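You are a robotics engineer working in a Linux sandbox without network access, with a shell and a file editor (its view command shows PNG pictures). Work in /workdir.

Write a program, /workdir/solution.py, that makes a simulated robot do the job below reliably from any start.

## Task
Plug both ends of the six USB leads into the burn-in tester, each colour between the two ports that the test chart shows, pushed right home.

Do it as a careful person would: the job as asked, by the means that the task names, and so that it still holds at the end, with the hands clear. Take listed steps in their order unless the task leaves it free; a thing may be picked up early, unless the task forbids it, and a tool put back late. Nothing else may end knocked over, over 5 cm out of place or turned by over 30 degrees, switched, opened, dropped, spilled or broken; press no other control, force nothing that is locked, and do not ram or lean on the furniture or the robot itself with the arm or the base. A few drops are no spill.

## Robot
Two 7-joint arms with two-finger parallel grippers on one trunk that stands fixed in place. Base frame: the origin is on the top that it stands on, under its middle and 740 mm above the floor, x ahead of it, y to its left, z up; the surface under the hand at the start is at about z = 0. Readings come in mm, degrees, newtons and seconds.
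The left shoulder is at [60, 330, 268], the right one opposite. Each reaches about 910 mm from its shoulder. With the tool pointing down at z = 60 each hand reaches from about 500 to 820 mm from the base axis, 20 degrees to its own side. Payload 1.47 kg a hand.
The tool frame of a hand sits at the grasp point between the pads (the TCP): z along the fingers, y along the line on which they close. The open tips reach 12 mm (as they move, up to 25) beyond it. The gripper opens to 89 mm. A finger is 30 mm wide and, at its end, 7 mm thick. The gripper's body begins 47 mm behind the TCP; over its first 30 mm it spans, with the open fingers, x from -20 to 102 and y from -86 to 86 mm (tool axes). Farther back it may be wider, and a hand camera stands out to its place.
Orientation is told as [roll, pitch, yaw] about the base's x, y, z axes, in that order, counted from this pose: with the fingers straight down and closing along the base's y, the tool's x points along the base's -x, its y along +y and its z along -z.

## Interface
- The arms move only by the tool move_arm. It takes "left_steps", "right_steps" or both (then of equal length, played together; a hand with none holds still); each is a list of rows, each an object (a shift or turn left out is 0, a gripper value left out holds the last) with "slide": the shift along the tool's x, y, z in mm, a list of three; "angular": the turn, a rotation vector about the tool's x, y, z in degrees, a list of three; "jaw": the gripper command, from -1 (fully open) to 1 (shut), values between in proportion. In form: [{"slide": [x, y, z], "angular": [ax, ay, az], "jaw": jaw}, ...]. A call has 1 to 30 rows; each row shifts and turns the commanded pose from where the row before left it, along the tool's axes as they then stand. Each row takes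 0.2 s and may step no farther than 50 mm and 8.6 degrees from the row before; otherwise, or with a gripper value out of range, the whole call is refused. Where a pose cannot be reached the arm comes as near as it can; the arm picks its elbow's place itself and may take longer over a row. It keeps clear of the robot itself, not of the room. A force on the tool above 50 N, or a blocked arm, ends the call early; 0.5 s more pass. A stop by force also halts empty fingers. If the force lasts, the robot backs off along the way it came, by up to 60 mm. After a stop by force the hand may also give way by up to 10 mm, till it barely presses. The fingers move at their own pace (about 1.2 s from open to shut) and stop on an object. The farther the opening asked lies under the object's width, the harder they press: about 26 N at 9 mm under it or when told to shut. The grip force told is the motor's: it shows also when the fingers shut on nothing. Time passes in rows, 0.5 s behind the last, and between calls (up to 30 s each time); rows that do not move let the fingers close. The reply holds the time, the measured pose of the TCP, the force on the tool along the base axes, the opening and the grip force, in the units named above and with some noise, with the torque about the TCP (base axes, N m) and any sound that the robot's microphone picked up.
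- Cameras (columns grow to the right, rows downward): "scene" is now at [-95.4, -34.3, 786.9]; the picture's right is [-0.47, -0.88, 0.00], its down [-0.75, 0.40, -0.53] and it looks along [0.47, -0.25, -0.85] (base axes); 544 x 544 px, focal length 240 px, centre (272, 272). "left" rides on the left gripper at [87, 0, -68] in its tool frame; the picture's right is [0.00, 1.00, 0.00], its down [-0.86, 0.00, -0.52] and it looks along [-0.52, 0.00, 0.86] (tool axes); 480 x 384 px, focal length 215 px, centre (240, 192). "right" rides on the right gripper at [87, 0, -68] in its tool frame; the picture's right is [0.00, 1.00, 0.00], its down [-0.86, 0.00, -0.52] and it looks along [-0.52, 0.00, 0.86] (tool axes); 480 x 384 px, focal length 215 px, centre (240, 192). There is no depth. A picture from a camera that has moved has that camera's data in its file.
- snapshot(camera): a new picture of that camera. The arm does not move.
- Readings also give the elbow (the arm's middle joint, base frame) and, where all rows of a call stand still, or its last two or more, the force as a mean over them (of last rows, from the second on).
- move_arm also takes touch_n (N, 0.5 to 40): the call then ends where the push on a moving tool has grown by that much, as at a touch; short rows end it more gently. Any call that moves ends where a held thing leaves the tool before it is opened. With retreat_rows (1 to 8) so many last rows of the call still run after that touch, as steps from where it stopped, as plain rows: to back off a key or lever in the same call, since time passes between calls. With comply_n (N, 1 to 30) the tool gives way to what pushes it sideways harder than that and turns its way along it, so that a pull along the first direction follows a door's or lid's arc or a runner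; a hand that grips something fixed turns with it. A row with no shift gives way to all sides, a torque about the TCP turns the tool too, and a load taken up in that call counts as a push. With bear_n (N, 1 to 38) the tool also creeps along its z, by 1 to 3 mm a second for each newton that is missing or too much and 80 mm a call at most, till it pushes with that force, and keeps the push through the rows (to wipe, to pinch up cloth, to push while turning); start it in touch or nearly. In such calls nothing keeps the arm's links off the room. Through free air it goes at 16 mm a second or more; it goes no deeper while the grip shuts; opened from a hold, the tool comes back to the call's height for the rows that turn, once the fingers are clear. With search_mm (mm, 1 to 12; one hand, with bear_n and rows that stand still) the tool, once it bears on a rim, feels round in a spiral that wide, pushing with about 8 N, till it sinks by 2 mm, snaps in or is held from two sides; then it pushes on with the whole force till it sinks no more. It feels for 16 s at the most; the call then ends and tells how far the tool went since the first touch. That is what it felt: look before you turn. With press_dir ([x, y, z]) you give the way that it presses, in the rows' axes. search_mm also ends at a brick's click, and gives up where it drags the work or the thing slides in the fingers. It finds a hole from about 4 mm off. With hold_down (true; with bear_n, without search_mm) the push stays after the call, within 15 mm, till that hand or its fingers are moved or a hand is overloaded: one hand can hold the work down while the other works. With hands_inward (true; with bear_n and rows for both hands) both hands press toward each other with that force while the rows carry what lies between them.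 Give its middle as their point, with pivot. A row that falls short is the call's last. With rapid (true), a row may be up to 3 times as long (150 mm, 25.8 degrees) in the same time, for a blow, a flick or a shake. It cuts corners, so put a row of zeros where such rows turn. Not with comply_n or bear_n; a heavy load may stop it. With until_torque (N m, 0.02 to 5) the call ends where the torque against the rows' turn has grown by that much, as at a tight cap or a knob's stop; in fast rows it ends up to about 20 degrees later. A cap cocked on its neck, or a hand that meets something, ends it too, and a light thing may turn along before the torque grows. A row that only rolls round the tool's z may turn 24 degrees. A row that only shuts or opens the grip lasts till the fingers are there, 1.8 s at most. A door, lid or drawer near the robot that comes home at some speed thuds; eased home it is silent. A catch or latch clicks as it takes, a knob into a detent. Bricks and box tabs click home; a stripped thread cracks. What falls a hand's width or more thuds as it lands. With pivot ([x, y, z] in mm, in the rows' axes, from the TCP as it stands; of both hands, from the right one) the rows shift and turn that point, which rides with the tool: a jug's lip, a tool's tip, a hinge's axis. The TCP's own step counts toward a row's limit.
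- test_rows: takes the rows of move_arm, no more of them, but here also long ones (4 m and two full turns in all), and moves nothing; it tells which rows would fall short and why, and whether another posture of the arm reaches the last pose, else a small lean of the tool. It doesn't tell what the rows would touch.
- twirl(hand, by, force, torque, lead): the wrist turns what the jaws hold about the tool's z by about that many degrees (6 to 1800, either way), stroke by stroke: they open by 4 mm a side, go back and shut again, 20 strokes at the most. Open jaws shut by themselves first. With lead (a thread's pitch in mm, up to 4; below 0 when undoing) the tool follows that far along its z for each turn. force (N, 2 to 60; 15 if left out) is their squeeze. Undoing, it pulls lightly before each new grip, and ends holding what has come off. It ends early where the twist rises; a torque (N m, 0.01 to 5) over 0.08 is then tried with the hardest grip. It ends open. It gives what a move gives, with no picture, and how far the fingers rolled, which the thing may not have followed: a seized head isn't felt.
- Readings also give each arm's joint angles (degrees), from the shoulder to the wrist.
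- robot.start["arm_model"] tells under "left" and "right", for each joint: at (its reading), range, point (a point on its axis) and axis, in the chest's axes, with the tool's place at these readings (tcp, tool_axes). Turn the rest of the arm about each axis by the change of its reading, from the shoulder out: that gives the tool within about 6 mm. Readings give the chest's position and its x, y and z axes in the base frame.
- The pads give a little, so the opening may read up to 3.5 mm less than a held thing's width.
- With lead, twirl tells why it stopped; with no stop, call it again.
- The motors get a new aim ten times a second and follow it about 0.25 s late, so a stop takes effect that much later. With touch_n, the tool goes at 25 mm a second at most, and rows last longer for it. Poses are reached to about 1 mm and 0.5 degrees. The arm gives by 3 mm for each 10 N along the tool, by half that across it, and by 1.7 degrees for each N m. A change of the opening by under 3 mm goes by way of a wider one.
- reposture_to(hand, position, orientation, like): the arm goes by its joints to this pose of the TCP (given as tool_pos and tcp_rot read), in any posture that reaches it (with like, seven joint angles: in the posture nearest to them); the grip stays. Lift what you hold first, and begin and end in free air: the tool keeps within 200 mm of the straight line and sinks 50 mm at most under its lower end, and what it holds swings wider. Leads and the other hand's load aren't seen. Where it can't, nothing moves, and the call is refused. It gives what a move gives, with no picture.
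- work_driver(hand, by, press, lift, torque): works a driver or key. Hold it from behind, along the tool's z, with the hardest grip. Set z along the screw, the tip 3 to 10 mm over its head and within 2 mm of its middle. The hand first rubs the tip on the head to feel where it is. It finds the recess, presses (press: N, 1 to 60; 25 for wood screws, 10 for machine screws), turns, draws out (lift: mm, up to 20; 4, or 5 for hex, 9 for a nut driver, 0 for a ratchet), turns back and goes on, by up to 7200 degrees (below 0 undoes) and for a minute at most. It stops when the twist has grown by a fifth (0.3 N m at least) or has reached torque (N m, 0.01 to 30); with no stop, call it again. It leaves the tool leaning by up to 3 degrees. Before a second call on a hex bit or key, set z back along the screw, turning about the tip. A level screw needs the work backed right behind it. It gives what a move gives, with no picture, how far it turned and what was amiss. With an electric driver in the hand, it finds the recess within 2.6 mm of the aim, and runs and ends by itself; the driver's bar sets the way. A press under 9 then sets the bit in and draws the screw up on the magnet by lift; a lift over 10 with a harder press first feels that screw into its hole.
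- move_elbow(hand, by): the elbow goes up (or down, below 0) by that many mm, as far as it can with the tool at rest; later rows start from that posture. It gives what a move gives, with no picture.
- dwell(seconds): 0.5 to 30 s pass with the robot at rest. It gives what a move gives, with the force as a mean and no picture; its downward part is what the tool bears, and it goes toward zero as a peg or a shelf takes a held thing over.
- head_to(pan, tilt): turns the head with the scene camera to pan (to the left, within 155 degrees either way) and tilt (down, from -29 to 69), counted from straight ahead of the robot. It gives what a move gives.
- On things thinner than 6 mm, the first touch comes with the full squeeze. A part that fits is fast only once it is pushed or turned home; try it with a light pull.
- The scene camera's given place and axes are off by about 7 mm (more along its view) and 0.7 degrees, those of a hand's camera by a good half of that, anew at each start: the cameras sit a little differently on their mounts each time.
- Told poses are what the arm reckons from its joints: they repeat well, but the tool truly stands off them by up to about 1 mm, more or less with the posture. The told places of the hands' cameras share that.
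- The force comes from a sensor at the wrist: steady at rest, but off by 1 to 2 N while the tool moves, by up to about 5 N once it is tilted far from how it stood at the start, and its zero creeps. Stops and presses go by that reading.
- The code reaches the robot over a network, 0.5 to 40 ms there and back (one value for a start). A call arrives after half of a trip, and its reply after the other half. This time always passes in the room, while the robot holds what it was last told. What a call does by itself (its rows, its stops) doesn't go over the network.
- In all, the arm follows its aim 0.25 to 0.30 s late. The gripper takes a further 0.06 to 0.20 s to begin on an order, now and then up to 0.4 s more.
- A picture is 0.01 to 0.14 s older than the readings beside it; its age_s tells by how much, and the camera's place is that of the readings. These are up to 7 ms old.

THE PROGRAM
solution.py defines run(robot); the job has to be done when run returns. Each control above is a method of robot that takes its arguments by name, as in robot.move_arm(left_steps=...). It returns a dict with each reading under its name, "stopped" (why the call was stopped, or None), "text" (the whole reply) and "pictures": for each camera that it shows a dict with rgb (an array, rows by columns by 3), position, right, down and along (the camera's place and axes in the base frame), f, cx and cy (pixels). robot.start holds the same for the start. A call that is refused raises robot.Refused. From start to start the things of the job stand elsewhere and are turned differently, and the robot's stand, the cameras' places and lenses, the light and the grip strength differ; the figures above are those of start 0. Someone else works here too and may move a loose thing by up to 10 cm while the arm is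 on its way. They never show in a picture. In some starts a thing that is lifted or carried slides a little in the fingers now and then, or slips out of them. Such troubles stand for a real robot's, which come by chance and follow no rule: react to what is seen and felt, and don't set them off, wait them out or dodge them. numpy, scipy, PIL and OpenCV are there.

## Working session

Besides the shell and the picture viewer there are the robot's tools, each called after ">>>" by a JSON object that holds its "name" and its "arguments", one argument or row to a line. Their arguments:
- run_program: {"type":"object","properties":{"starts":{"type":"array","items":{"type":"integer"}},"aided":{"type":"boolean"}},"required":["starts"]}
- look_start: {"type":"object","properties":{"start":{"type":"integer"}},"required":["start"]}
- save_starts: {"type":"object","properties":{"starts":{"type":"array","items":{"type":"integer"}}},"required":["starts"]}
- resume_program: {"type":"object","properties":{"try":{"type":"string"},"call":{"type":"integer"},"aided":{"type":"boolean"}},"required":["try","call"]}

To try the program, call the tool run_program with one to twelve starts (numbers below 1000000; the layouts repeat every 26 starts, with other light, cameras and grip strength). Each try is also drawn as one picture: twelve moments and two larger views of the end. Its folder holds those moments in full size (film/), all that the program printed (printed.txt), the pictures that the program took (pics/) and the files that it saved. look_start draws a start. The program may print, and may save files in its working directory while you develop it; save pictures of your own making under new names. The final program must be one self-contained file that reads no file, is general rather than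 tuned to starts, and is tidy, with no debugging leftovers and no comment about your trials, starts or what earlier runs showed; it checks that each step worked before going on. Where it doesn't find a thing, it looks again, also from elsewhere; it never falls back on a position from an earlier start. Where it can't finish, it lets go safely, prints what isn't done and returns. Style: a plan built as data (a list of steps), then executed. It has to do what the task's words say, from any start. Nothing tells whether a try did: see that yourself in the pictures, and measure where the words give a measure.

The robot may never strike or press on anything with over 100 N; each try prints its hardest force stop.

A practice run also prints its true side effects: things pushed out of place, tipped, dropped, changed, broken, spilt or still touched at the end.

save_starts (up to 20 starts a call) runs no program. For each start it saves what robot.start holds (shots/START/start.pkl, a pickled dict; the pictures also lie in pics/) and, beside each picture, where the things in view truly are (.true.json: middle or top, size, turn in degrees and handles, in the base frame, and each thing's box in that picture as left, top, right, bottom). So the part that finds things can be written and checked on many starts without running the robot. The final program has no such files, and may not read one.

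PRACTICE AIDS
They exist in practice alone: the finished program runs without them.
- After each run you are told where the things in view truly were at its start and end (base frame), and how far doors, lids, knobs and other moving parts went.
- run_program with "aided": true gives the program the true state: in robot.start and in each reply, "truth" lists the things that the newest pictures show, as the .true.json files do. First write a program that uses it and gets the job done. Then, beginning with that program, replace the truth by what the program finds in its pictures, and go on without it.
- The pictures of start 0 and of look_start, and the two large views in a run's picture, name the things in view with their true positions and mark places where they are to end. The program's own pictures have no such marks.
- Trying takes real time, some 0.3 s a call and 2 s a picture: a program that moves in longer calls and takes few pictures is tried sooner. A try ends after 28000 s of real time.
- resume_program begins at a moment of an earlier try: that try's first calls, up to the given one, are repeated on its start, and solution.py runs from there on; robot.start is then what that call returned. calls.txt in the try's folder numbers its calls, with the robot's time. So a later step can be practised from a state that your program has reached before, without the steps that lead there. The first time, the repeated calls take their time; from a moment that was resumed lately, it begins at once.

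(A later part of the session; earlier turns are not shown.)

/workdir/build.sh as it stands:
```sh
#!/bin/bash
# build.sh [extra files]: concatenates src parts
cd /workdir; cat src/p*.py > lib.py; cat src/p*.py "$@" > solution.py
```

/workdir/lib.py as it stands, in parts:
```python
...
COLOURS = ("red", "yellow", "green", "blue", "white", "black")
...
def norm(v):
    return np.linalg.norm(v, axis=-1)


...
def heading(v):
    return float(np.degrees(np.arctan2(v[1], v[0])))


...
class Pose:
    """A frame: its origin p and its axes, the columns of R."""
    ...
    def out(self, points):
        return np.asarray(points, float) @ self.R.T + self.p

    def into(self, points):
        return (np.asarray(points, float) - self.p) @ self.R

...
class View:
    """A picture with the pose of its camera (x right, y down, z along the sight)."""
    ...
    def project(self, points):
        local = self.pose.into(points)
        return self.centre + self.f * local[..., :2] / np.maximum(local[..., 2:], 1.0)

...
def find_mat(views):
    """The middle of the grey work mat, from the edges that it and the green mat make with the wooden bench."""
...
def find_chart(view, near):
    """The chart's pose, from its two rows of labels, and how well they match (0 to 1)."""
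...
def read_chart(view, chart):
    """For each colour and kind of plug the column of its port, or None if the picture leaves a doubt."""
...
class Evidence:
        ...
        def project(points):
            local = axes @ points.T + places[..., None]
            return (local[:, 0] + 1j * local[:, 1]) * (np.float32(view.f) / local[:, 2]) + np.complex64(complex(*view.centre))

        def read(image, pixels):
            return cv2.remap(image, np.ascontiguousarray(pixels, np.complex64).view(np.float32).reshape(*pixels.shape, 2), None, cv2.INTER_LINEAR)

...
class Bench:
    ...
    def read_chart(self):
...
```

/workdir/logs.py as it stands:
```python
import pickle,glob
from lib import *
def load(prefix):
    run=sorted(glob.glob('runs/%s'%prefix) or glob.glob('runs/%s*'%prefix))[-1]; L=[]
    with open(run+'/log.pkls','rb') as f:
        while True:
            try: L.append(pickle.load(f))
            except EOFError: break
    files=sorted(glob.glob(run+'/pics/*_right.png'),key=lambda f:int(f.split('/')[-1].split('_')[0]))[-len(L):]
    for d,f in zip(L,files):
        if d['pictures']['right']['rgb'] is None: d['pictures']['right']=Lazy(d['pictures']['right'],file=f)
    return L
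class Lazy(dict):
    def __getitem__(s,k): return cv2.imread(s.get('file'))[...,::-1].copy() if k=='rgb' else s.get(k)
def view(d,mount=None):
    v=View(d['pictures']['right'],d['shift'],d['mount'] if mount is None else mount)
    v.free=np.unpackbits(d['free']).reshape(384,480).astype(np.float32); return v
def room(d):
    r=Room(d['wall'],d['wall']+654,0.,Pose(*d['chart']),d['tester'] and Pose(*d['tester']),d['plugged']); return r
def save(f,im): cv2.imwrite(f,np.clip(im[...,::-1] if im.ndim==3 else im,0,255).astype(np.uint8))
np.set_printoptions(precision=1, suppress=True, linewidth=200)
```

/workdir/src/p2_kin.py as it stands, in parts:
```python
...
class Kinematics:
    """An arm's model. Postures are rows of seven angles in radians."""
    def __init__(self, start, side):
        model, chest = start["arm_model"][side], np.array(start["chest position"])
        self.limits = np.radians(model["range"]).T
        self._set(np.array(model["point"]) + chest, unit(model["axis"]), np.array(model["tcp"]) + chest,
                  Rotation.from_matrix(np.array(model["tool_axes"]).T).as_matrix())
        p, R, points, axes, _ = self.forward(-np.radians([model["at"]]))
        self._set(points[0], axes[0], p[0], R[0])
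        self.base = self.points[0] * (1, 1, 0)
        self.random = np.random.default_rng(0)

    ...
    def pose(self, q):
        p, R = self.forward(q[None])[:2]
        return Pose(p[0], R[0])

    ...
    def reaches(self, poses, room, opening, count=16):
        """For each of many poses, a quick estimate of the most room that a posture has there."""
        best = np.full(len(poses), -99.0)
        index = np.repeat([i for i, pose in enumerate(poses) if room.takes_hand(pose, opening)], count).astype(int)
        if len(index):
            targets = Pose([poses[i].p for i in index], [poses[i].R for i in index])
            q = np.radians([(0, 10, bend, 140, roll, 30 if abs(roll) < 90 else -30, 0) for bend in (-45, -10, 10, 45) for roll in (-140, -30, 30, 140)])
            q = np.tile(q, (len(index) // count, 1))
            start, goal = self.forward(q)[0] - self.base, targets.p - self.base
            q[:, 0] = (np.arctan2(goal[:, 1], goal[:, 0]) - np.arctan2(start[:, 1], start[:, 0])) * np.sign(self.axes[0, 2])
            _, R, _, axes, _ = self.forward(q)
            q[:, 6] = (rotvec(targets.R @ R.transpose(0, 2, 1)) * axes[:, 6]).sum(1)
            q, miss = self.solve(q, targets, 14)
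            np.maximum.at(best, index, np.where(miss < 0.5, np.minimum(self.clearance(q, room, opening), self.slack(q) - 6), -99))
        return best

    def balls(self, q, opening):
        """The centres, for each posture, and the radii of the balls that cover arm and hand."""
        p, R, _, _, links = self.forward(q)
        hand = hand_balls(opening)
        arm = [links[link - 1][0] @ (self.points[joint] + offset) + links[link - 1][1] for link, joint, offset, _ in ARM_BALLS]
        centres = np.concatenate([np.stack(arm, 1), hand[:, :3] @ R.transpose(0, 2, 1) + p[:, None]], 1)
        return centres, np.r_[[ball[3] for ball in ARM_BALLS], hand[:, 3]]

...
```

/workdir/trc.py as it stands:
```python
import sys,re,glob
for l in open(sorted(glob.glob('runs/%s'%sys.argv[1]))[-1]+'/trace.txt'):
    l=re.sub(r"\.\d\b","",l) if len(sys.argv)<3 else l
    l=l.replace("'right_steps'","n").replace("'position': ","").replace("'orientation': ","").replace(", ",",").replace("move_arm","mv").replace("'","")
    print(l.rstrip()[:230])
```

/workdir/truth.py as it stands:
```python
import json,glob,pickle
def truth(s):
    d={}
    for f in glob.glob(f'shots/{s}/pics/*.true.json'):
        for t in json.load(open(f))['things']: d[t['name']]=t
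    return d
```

>>> {"name": "run_program", "arguments": {
  "starts": [0,13,14,18,19,20],
  "aided": true
}}

```text
start 0: the program ran to its end; ended at 150 s after 108 calls; force stops 0; side effects: lt tester tipped; lt tester was pushed out of place; picture: runs/021_start0/film.png
truly, at the start (base frame, mm): red usb lead middle [333.0, -276.0, 2.0]; red wide plug middle [476.0, -279.0, 4.0], turned -91.0 degrees; red slim plug middle [194.0, -273.0, 4.0], turned -91.0 degrees; yellow usb lead middle [441.0, -594.0, 2.0]; yellow wide plug middle [577.0, -555.0, 4.0], turned -74.0 degrees; yellow slim plug middle [307.0, -633.0, 4.0], turned -74.0 degrees; green usb lead middle [303.0, -37.0, 2.0]; green wide plug middle [431.0, -99.0, 4.0], turned -116.0 degrees; green slim plug middle [177.0, 23.0, 4.0], turned -116.0 degrees; blue usb lead middle [309.0, -528.0, 2.0]; blue wide plug middle [443.0, -478.0, 4.0], turned -70.0 degrees; white usb lead middle [319.0, -139.0, 2.0]; white wide plug middle [460.0, -161.0, 4.0], turned -99.0 degrees; white slim plug middle [182.0, -117.0, 4.0], turned -99.0 degrees; black usb lead middle [308.0, -385.0, 2.0]; black wide plug middle [443.0, -339.0, 5.0], turned -71.0 degrees
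truly, at the end (base frame, mm): red usb lead middle [418.0, -74.0, 6.0]; red wide plug middle [482.0, -159.0, 9.0], turned 35.0 degrees; red slim plug middle [333.0, -123.0, 7.0], turned -110.0 degrees; yellow usb lead middle [441.0, -594.0, 2.0]; yellow wide plug middle [577.0, -555.0, 4.0], turned -74.0 degrees; yellow slim plug middle [307.0, -633.0, 4.0], turned -74.0 degrees; green usb lead middle [300.0, -40.0, 2.0]; green wide plug middle [431.0, -88.0, 4.0], turned -100.0 degrees; green slim plug middle [177.0, 23.0, 4.0], turned -116.0 degrees; blue usb lead middle [309.0, -528.0, 2.0]; blue wide plug middle [443.0, -478.0, 4.0], turned -70.0 degrees; blue slim plug middle [179.0, -576.0, 4.0], turned -70.0 degrees; white usb lead middle [320.0, -127.0, 2.0]; white wide plug middle [458.0, -102.0, 4.0], turned -71.0 degrees; white slim plug middle [181.0, -117.0, 4.0], turned -99.0 degrees; black usb lead middle [343.0, -318.0, 2.0]
red [-60. -58.] i 23 w 2.9 2.5 [7, 8, 8, 12, 12, 11, 4, 6, 5, 6, 7, 5, 10, 13, 13, 13, 11, 1, 1, 1] call 70
   tester [-57. -48.] 19
black [108. 110.] i 24 w 0.0 0.0 [1, 1, 0, 1, 1, 0, 0, 1, 1, 1, 0, 0, 0, 0, 0, 1, 0, 0] call 103
   tester [-43.   6.] 6

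start 13: the program ran to its end; ended at 144 s after 103 calls; force stops 0; side effects: lt tester tipped; lt tester was pushed out of place; picture: runs/021_start13/film.png
truly, at the start (base frame, mm): red usb lead middle [314.0, -233.0, 2.0]; red wide plug middle [454.0, -203.0, 4.0], turned -78.0 degrees; yellow usb lead middle [287.0, -485.0, 3.0]; yellow wide plug middle [427.0, -504.0, 4.0], turned -94.0 degrees; green usb lead middle [270.0, -15.0, 2.0]; green wide plug middle [410.0, -41.0, 4.0], turned -101.0 degrees; green slim plug middle [133.0, 11.0, 4.0], turned -101.0 degrees; blue usb lead middle [435.0, -559.0, 2.0]; blue wide plug middle [577.0, -548.0, 4.0], turned -86.0 degrees; blue slim plug middle [296.0, -570.0, 4.0], turned -86.0 degrees; white usb lead middle [384.0, -62.0, 2.0]; white wide plug middle [518.0, -13.0, 4.0], turned -70.0 degrees; white slim plug middle [252.0, -109.0, 4.0], turned -70.0 degrees; black usb lead middle [316.0, -495.0, 2.0]; black wide plug middle [453.0, -456.0, 4.0], turned -81.0 degrees; plug-in lamp holder middle [395.0, 49.0, 39.0], turned -90.0 degrees
truly, at the end (base frame, mm): red usb lead middle [328.0, -92.0, 12.0]; red wide plug middle [436.0, -66.0, 4.0], turned 107.0 degrees; red slim plug middle [231.0, -177.0, 6.0], turned -176.0 degrees; yellow usb lead middle [287.0, -485.0, 3.0]; yellow wide plug middle [427.0, -504.0, 4.0], turned -94.0 degrees; yellow slim plug middle [150.0, -465.0, 4.0], turned -95.0 degrees; green usb lead middle [269.0, -15.0, 2.0]; green wide plug middle [410.0, -31.0, 4.0], turned -92.0 degrees; green slim plug middle [133.0, 11.0, 4.0], turned -101.0 degrees; blue usb lead middle [435.0, -559.0, 2.0]; blue slim plug middle [296.0, -570.0, 4.0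], turned -86.0 degrees; white usb lead middle [381.0, -53.0, 2.0]; white wide plug middle [518.0, -13.0, 4.0], turned -78.0 degrees; white slim plug middle [254.0, -109.0, 4.0], turned -66.0 degrees; black usb lead middle [316.0, -495.0, 2.0]; black wide plug middle [453.0, -456.0, 4.0], turned -81.0 degrees
red [-66. -53.] i 23 w 2.9 2.3 [7, 10, 11, 12, 12, 12, 4, 7, 7, 7, 6, 8, 13, 13, 12, 12, 5, 1, 1, 0] call 98
   tester [-34. -94.] -58

start 14: the program ran to its end; ended at 134 s after 97 calls; force stops 0; side effects: lt tester tipped; lt tester was pushed out of place; picture: runs/021_start14/film.png
truly, at the start (base frame, mm): red usb lead middle [335.0, -251.0, 2.0]; red wide plug middle [477.0, -255.0, 5.0], turned -91.0 degrees; red slim plug middle [195.0, -247.0, 4.0], turned -92.0 degrees; yellow usb lead middle [339.0, -544.0, 2.0]; yellow wide plug middle [482.0, -543.0, 4.0], turned -90.0 degrees; green usb lead middle [396.0, -72.0, 2.0]; green wide plug middle [539.0, -73.0, 4.0], turned -91.0 degrees; green slim plug middle [257.0, -70.0, 4.0], turned -91.0 degrees; blue wide plug middle [369.0, -613.0, 4.0], turned -86.0 degrees; white usb lead middle [396.0, -121.0, 2.0]; white wide plug middle [539.0, -116.0, 4.0], turned -88.0 degrees; white slim plug middle [257.0, -126.0, 4.0], turned -88.0 degrees; black usb lead middle [333.0, -411.0, 2.0]; black wide plug middle [471.0, -447.0, 4.0], turned -105.0 degrees; black slim plug middle [198.0, -376.0, 4.0], turned -105.0 degrees; test chart middle [618.0, -366.0, 133.0], turned -90.0 degrees
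truly, at the end (base frame, mm): red usb lead middle [361.0, -327.0, 3.0]; red wide plug middle [498.0, -314.0, 4.0], turned -75.0 degrees; red slim plug middle [234.0, -279.0, 4.0], turned -127.0 degrees; yellow usb lead middle [337.0, -563.0, 2.0]; yellow wide plug middle [477.0, -581.0, 4.0], turned -92.0 degrees; green usb lead middle [396.0, -72.0, 2.0]; green wide plug middle [539.0, -73.0, 4.0], turned -91.0 degrees; green slim plug middle [257.0, -70.0, 4.0], turned -91.0 degrees; blue usb lead middle [227.0, -623.0, 2.0]; blue wide plug middle [369.0, -613.0, 4.0], turned -86.0 degrees; blue slim plug middle [88.0, -633.0, 4.0], turned -86.0 degrees; white usb lead middle [396.0, -121.0, 2.0]; white wide plug middle [539.0, -116.0, 4.0], turned -88.0 degrees; white slim plug middle [257.0, -126.0, 4.0], turned -88.0 degrees; black usb lead middle [371.0, -505.0, 5.0]; black wide plug middle [470.0, -563.0, 8.0], turned -106.0 degrees
red noway
black [75. 87.] i 22 w 2.9 1.9 [13, 11, 11, 12, 13, 10, 12, 12, 12, 11, 12, 13, 13, 14, 1, 3, 8, 0, 0] call 88
   tester [  39. -121.] 25

start 18: the program ran to its end; ended at 124 s after 90 calls; force stops 0; side effects: lt tester tipped; lt tester was pushed out of place; picture: runs/021_start18/film.png
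truly, at the start (base frame, mm): red usb lead middle [254.0, -179.0, 2.0]; red wide plug middle [391.0, -139.0, 4.0], turned -74.0 degrees; red slim plug middle [120.0, -219.0, 4.0], turned -74.0 degrees; yellow usb lead middle [246.0, -441.0, 2.0]; yellow wide plug middle [381.0, -486.0, 4.0], turned -108.0 degrees; green usb lead middle [264.0, -10.0, 2.0]; green wide plug middle [398.0, -56.0, 4.0], turned -109.0 degrees; green slim plug middle [132.0, 35.0, 4.0], turned -109.0 degrees; blue usb lead middle [268.0, -568.0, 2.0]; blue wide plug middle [407.0, -598.0, 4.0], turned -102.0 degrees; white usb lead middle [243.0, -97.0, 2.0]; white wide plug middle [386.0, -93.0, 4.0], turned -88.0 degrees; white slim plug middle [104.0, -102.0, 4.0], turned -88.0 degrees; black usb lead middle [328.0, -373.0, 2.0]; black wide plug middle [470.0, -382.0, 4.0], turned -94.0 degrees; black slim plug middle [189.0, -364.0, 4.0], turned -94.0 degrees
truly, at the end (base frame, mm): red usb lead middle [254.0, -179.0, 2.0]; red wide plug middle [391.0, -139.0, 4.0], turned -74.0 degrees; red slim plug middle [120.0, -219.0, 4.0], turned -74.0 degrees; yellow usb lead middle [179.0, -459.0, 2.0]; yellow wide plug middle [301.0, -531.0, 4.0], turned -115.0 degrees; green usb lead middle [264.0, -10.0, 2.0]; green wide plug middle [398.0, -56.0, 4.0], turned -109.0 degrees; green slim plug middle [132.0, 35.0, 4.0], turned -109.0 degrees; blue usb lead middle [268.0, -568.0, 2.0]; blue wide plug middle [407.0, -598.0, 4.0], turned -102.0 degrees; white usb lead middle [243.0, -97.0, 2.0]; white wide plug middle [386.0, -93.0, 4.0], turned -88.0 degrees; white slim plug middle [104.0, -102.0, 4.0], turned -88.0 degrees; black usb lead middle [392.0, -448.0, 4.0]; black wide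 plug middle [500.0, -466.0, 8.0], turned -59.0 degrees; black slim plug middle [301.0, -506.0, 4.0], turned -24.0 degrees
black [49. 75.] i 22 w 2.8 2.4 [10, 13, 13, 12, 13, 1, 4, 2, 0, 4, 6, 13, 12, 13, 12, 0, 0, 1, 1] call 85
   tester [-70. -84.] -19

start 19: the program ran to its end; ended at 176 s after 122 calls; force stops 0; side effects: lt tester tipped; lt tester was pushed out of place; picture: runs/021_start19/film.png
truly, at the start (base frame, mm): red usb lead middle [319.0, -332.0, 2.0]; red wide plug middle [461.0, -333.0, 5.0], turned -90.0 degrees; red slim plug middle [180.0, -332.0, 4.0], turned -90.0 degrees; yellow usb lead middle [390.0, -614.0, 2.0]; yellow wide plug middle [532.0, -606.0, 4.0], turned -87.0 degrees; yellow slim plug middle [250.0, -621.0, 4.0], turned -87.0 degrees; green usb lead middle [272.0, -210.0, 3.0]; green wide plug middle [414.0, -207.0, 5.0], turned -90.0 degrees; blue usb lead middle [281.0, -593.0, 2.0]; blue wide plug middle [423.0, -579.0, 4.0], turned -84.0 degrees; blue slim plug middle [142.0, -606.0, 4.0], turned -84.0 degrees; white usb lead middle [318.0, -223.0, 2.0]; white wide plug middle [447.0, -162.0, 4.0], turned -65.0 degrees; white slim plug middle [192.0, -282.0, 4.0], turned -65.0 degrees; black usb lead middle [345.0, -448.0, 2.0]; black wide plug middle [488.0, -446.0, 4.0], turned -89.0 degrees
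truly, at the end (base frame, mm): red usb lead middle [368.0, -259.0, 4.0]; red wide plug middle [485.0, -213.0, 8.0], turned -98.0 degrees; red slim plug middle [236.0, -281.0, 4.0], turned -79.0 degrees; yellow usb lead middle [390.0, -614.0, 2.0]; yellow slim plug middle [250.0, -621.0, 4.0], turned -87.0 degrees; green usb lead middle [272.0, -210.0, 3.0]; green wide plug middle [414.0, -207.0, 5.0], turned -90.0 degrees; green slim plug middle [132.0, -215.0, 4.0], turned -88.0 degrees; blue usb lead middle [281.0, -593.0, 2.0]; blue wide plug middle [423.0, -579.0, 4.0], turned -84.0 degrees; blue slim plug middle [142.0, -606.0, 4.0], turned -84.0 degrees; white usb lead middle [318.0, -223.0, 2.0]; white wide plug middle [447.0, -162.0, 4.0], turned -65.0 degrees; white slim plug middle [192.0, -282.0, 4.0], turned -65.0 degrees; black usb lead middle [385.0, -392.0, 2.0]; burn-in tester middle [257.0, -426.0, 31.0], turned -76.0 degrees
red [-78. -80.] i 26 w 15.9 15.9 [7, 8, 13, 12, 12, 6, 3, 4, 5, 5, 5, 5, 10, 8, 16, 10, 0, 0, 0] call 85
   tester [-59. -22.] 29
black [ 82. 119.] i 26 w 0.0 0.0 [0, 0, 1, 0, 1, 1, 0, 0, 1, 0, 0, 0, 0, 0, 0, 0, 1] call 117
   tester [-126.  -38.] -87

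start 20: the program ran to its end; ended at 131 s after 95 calls; force stops 0; side effects: lt tester tipped; lt tester was pushed out of place; picture: runs/021_start20/film.png
truly, at the start (base frame, mm): red usb lead middle [341.0, -390.0, 2.0]; red wide plug middle [477.0, -432.0, 4.0], turned -107.0 degrees; red slim plug middle [208.0, -350.0, 4.0], turned -107.0 degrees; yellow usb lead middle [314.0, -618.0, 4.0]; yellow wide plug middle [431.0, -698.0, 4.0], turned -134.0 degrees; yellow slim plug middle [184.0, -570.0, 4.0], turned -106.0 degrees; green usb lead middle [350.0, -188.0, 2.0]; green wide plug middle [493.0, -189.0, 4.0], turned -97.0 degrees; green slim plug middle [210.0, -187.0, 4.0], turned -98.0 degrees; blue usb lead middle [278.0, -725.0, 2.0]; blue wide plug middle [418.0, -749.0, 4.0], turned -100.0 degrees; blue slim plug middle [140.0, -702.0, 4.0], turned -100.0 degrees; white usb lead middle [337.0, -190.0, 4.0]; white wide plug middle [467.0, -246.0, 4.0], turned -107.0 degrees; white slim plug middle [211.0, -131.0, 4.0], turned -113.0 degrees; black usb lead middle [370.0, -644.0, 2.0]
truly, at the end (base frame, mm): red usb lead middle [426.0, -194.0, 7.0]; red wide plug middle [509.0, -241.0, 8.0], turned 93.0 degrees; red slim plug middle [351.0, -262.0, 7.0], turned 160.0 degrees; yellow usb lead middle [314.0, -618.0, 4.0]; yellow wide plug middle [431.0, -698.0, 4.0], turned -134.0 degrees; yellow slim plug middle [184.0, -570.0, 4.0], turned -106.0 degrees; green usb lead middle [350.0, -188.0, 2.0]; green wide plug middle [493.0, -189.0, 4.0], turned -96.0 degrees; green slim plug middle [210.0, -187.0, 4.0], turned -98.0 degrees; blue usb lead middle [278.0, -725.0, 2.0]; blue wide plug middle [418.0, -749.0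, 4.0], turned -100.0 degrees; blue slim plug middle [140.0, -702.0, 4.0], turned -100.0 degrees; white usb lead middle [329.0, -191.0, 3.0]; white wide plug middle [463.0, -214.0, 4.0], turned -84.0 degrees; white slim plug middle [206.0, -128.0, 4.0], turned -120.0 degrees; black usb lead middle [370.0, -644.0, 2.0]
red [-50. -21.] i 24 w 2.9 2.4 [4, 8, 12, 10, 12, 13, 12, 5, 6, 7, 6, 6, 8, 12, 11, 12, 12, 10, 0, 0, 0] call 90
   tester [ -11. -108.] -37
```

```bash
cd /workdir; export OMP_NUM_THREADS=1 OPENBLAS_NUM_THREADS=1; python - <<'E'
from logs import *
ims=[]
for s in (0,13,14,18,19,20):
    L=load('021_start%d'%s); T=Pose(*[d for d in L if d['tag'].startswith('over')][0]['tester']); O=[d for d in L if ' out' in d['tag']][:4]; o=[]
    for d in O:
        g={t['name']:t for t in d['truth'] or []}; c=d['tag'].split()[0]
        o.append([(n[-9:-5],T.into(g[n]['centre'])[:2].round().tolist(),round(g[n]['yaw']-heading(T.R[:,0])),g[n]['tilt']) for n in ('burn-in tester',c+' slim plug') if n in g])
    print(s,o)
    print(sorted(f.split('/')[-1] for f in glob.glob('runs/021_start%d/film/*'%s))[5:],[d['tag'] for d in O])
E
python trc.py 021_start0 | grep "red out" | tail -30 | head -24 | cut -d' ' -f1,2,8- | sed 's/q \[[^]]*\]//' | cut -c1-80
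```

```text
0 [[('in t', [1.0, -1.0], 0, 0), ('slim', [-56.0, -151.0], 0, 90)], [('in t', [-47.0, 20.0], 5, 0), ('slim', [-65.0, -115.0], 19, 90)], [('slim', [-63.0, -108.0], 28, 90)], [('slim', [-197.0, -69.0], 106, 3)]]
['05_71s.png', '06_82s.png', '07_92s.png', '08_103s.png', '09_123s.png', '10_136s.png', '11_150s.png'] ['red out 66', 'red out 78', 'red out 87', 'red out 97']
13 [[('in t', [1.0, -0.0], -1, 0)], [('in t', [-49.0, 18.0], 5, 0)], [('in t', [-52.0, -32.0], 30, 0)], [('slim', [-200.0, -63.0], 82, 3)]]
['05_66s.png', '06_77s.png', '07_89s.png', '08_103s.png', '09_116s.png', '10_130s.png', '11_144s.png'] ['red out 103', 'red out 116', 'red out 124', 'red out 135']
14 [[('in t', [0.0, -1.0], 0, 0), ('slim', [72.0, -144.0], -5, 90)], [('slim', [79.0, -121.0], -27, 90)], [], []]
['05_60s.png', '06_71s.png', '07_85s.png', '08_98s.png', '09_110s.png', '10_124s.png', '11_134s.png'] ['black out 89', 'black out 100', 'black out 108', 'black out 119']
18 [[('slim', [26.0, -134.0], -14, 90)], [], [], []]
['05_58s.png', '06_69s.png', '07_82s.png', '08_93s.png', '09_98s.png', '10_110s.png', '11_124s.png'] ['black out 85', 'black out 95', 'black out 103', 'black out 114']
19 [[('in t', [0.0, -1.0], 0, 0)], [('in t', [-43.0, 18.0], 5, 0)], [('in t', [-52.0, -17.0], 40, 0)], [('slim', [-139.0, -65.0], 80, 5)]]
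['05_79s.png', '06_92s.png', '07_111s.png', '08_124s.png', '09_139s.png', '10_164s.png', '11_176s.png'] ['red out 93', 'red out 104', 'red out 113', 'red out 124']
20 [[('in t', [-0.0, -0.0], 0, 1), ('slim', [-64.0, -151.0], -12, 90)], [('in t', [-49.0, 17.0], 3, 0), ('slim', [-65.0, -123.0], 11, 90)], [('in t', [-52.0, -37.0], 32, 1), ('slim', [-53.0, -125.0], 31, 90)], [('slim', [-178.0, -67.0], 73, 2)]]
['05_58s.png', '06_70s.png', '07_86s.png', '08_98s.png', '09_103s.png', '10_117s.png', '11_131s.png'] ['red out 89', 'red out 103', 'red out 111', 'red out 122']
41 63 -> [427,-276,279] [0,0,-175]  F [0,-0,-0] w 23
42 64 -> [427,-277,196] [-0,0,-175]  F [0.61,0.09,-0.76] w 23
43 66 -> [427,-277,45] [-0,0,-175]  F [0,0,-0] w 23
45 68 3} -> [428,-277,25] [-0,0,-175]  F [0,0,0] w 23  stopped in row 9 (right h
46 69 -> [427,-277,26] [-0,0,-175]  F [0,0,-0] w 23
47 70 -> [427,-277,26] [-0,0,-175]  F [0.26,-0.16,-0.21] w 2
48 72 -> [426,-263,26] [0,-0,-170]  F [-5,-3,0] w 2
49 73 -> [428,-249,27] [-0,-0,-166]  F [-7,-3,-1] w 2
50 74 -> [430,-224,27] [0,-0,-158]  F [-6,-4,-0] w 2
51 76 -> [430,-204,26] [0,-1,-151]  F [-5,-11,-0] w 2
52 77 -> [431,-179,26] [0,-1,-144]  F [-5,-11,-0] w 3
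53 78 -> [432,-155,26] [0,-1,-136]  F [-4,-10,-0] w 2
55 80 -> [413,-147,42] [0,0,-136]  F [2,-1,-3] w 2
56 81 -> [390,-143,56] [0,0,-136]  F [3,3,-3] w 3
57 82 -> [367,-141,68] [0,0,-136]  F [3,2,-3] w 2
58 84 -> [342,-142,80] [0,-0,-136]  F [1,-3,-4] w 2
59 85 -> [320,-138,94] [0,-0,-136]  F [4,-2,-5] w 2
60 87 -> [296,-136,107] [0,-0,-136]  F [2,-1,-4] w 2
62 88 -> [292,-138,130] [0,-0,-136]  F [0,-4,-9] w 2
63 89 -> [289,-139,155] [0,-0,-136]  F [1,-5,-12] w 2
64 91 -> [287,-139,181] [0,-1,-136]  F [1,-4,-12] w 2
65 92 -> [285,-138,207] [0,-1,-136]  F [0,-4,-12] w 2
66 93 -> [283,-137,234] [0,-0,-136]  F [0,-3,-10] w 2
67 95 -> [283,-135,267] [0,0,-136]  F [0,0,-0] w 2
```

View /workdir/runs/021_start13/film.png

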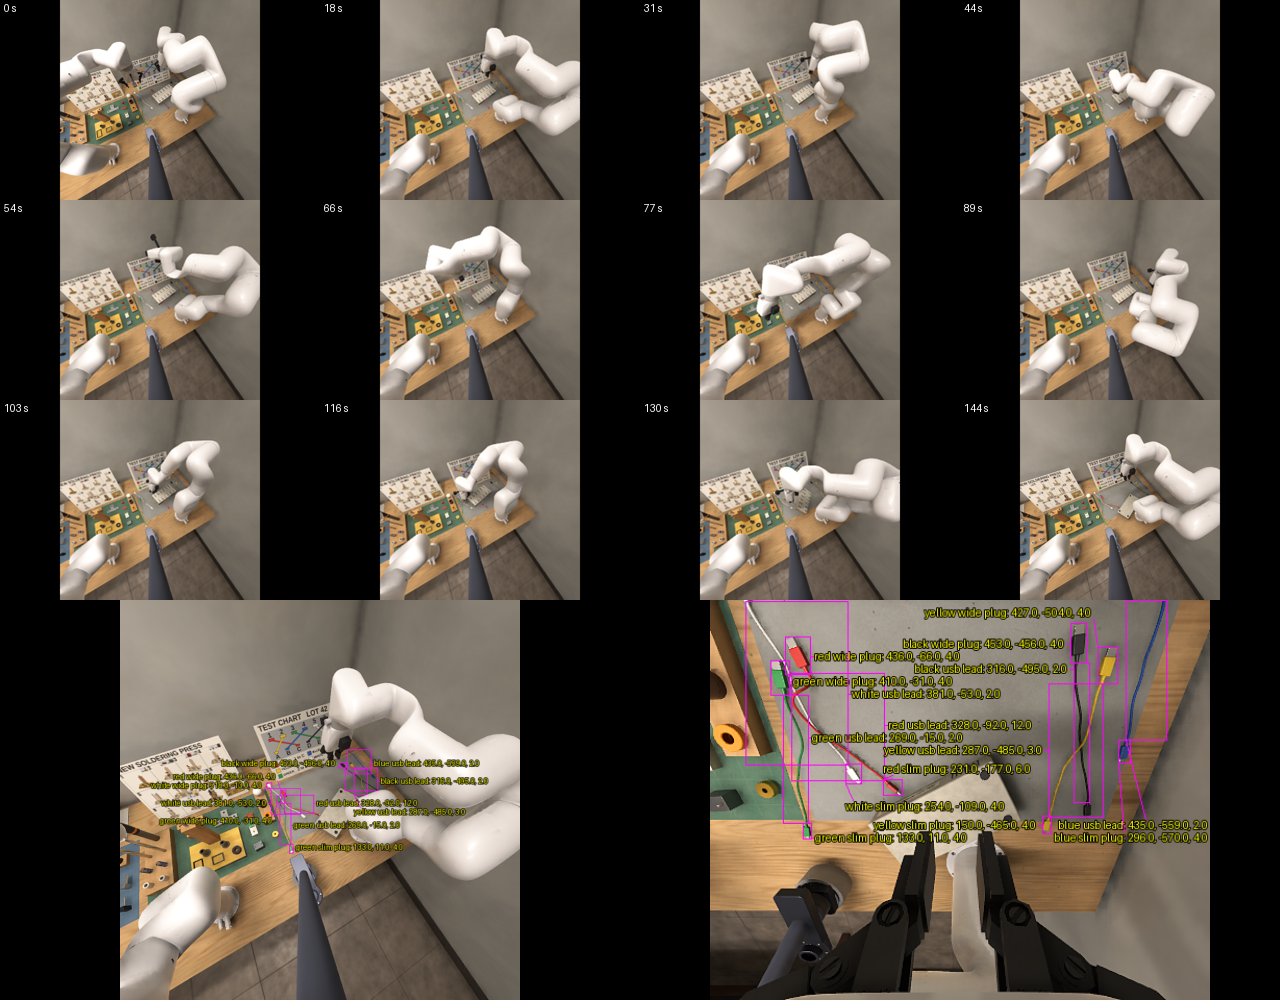

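```bash
cd /workdir; export OMP_NUM_THREADS=1 OPENBLAS_NUM_THREADS=1; tail -3 runs/013_start6/printed.txt | cut -c1-200; grep -h "as much as was" runs/020_start10/trace.txt | head -1 | sed 's/.*stopped/stopped/'; python - <<'E'
from logs import *
ims=[]
def crop(v,p,h=40,k=5,gain=1.5):
    c,r=np.int32(v.project(p)); im=cv2.copyMakeBorder(v.rgb,200,200,200,200,0); return cv2.resize(np.clip(im[r+200-h:r+200+h,c+200-h:c+200+h]*gain,0,255),(400,400),interpolation=cv2.INTER_CUBIC)
C=[]
for run in ['021_start%d'%s for s in (0,13,19,20)]+['013_start%d'%s for s in (0,3,5,10,2)]+['020_start10']:
    L=load(run)
    for i,d in enumerate(L):
        if not d['tester'] or i<9 or ' out' in d['tag']: continue
        T=Pose(*d['tester']); pic=d['pictures']['right']; cam=np.array(pic['position']); R=np.column_stack([pic['right'],pic['down'],pic['along']])
        for su,sv in product((-1,1),(-1,1)):
            p=T.out((su*110,sv*55,-50)); l=(p-cam)@R; e=T.into(cam)
            if l[2]>0 and abs(l[0])<l[2] and -0.8*l[2]<l[1]<0.1*l[2]: C.append((max(su*e[0]-120,sv*e[1]-60)/cam[2]/norm(l)**.5,run,i,p))
C.sort(key=lambda c:-c[0])
for c in C[:8:2]: ims.append(crop(view(load(c[1])[c[2]]),c[3]))
st=pickle.load(open('shots/3/start.pkl','rb')); v=View(st['pictures']['scene']); im=cv2.resize(v.rgb,(800,800)); k=800/544
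for h in('left','right'):
    K=Kinematics(st,h); c,r=K.balls(np.radians([st[h+'_joint angles']]),88)
    for p,rr in zip(c[0][:21],r): cv2.circle(im,np.int32(v.project(p)*k).tolist(),int(rr*v.f*k/v.pose.into(p)[2]),(255,0,0),1)
save('tmp/a.png',np.hstack([np.vstack([np.hstack(ims[:2]),np.hstack(ims[2:])]),im]))
E
```

```text
  File "solution.py", line 741, in read_chart
    raise Trouble("the chart cannot be read")
<run_path>.Trouble: the chart cannot be read
stopped in row 9 (right hand): the force on the tool changed by as much as was asked; the commanded pose now lies on the row's line, as far along as the tool got 
```

View /workdir/tmp/a.png

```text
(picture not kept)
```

```bash
cd /workdir; export OMP_NUM_THREADS=1 OPENBLAS_NUM_THREADS=1
python - <<'E'
s=open('src/p2_kin.py').read()
s=s.replace("(self.points[joint] + offset)","(self.points[joint] + self.mirror * offset)")
s=s.replace("        self.base = self.points[0] * (1, 1, 0)\n","        self.base, self.mirror = self.points[0] * (1, 1, 0), np.array([1, 1 if side == \"right\" else -1, 1])\n")
s=s.replace(" * np.sign(self.axes[0, 2])"," * self.mirror[1]")
open('src/p2_kin.py','w').write(s)
E
./build.sh; python - <<'E'
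from logs import *
from truth import truth
L=load('013_start6'); mat=np.array([L[0]['chart'][0][0]-180,L[0]['wall']+347,0])
for d in L:
    if 'read_chart' in d['tag']:
        v=view(d); ch,sc=find_chart(v,mat+190*X); r=read_chart(v,ch); print(ch.p-mat,round(sc,2),r and list(r.values()))
seen={}
for s in (0,3,6,8,13,15,20,22,25):
    st=pickle.load(open('shots/%d/start.pkl'%s,'rb')); mat=find_mat([View(p) for p in st['pictures'].values()])[0]
    for n,t in truth(s).items():
        if 'size' in t and not any(c in n for c in COLOURS): seen.setdefault(n,[]).append(((np.array(t['centre'])-mat)[:2].round().tolist(),t['size'],t['yaw']))
for n,v in seen.items(): print(n,[a[0] for a in v[:3]],v[0][1:])
E
```

```text
[187.5 -14.    0. ] 0.42 [0, 1, 2, 3, 4, 5, 2, 0, 4, 1, 5, 3]
[185.8 -14.    0. ] 0.42 [0, 1, 2, 3, 4, 5, 2, 0, 4, 1, 5, 3]
[187.4 -16.    0. ] 0.41 [0, 1, 2, 3, 4, 5, 2, 0, 4, 1, 5, 3]
test chart [[285.0, -9.0], [281.0, -7.0], [274.0, -39.0]] ([420.0, 193.0, 265.0], -88.0)
plug-in lamp holder [[62.0, 349.0], [57.0, 341.0], [61.0, 347.0]] ([36.0, 36.0, 42.0], -90.0)
small round bulb [[127.0, 341.0], [131.0, 347.0]] ([45.0, 45.0, 73.0], -90.0)
burn-in tester [[-17.0, 13.0]] ([240.0, 120.0, 50.0], -84.0)
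heat guard [[-13.0, 341.0]] ([40.0, 40.0, 32.0], -90.0)
lamp parts block [[57.0, 341.0]] ([54.0, 200.0, 28.0], -90.0)
plug nest [[42.0, 425.0]] ([40.0, 26.0, 12.0], -95.0)
```

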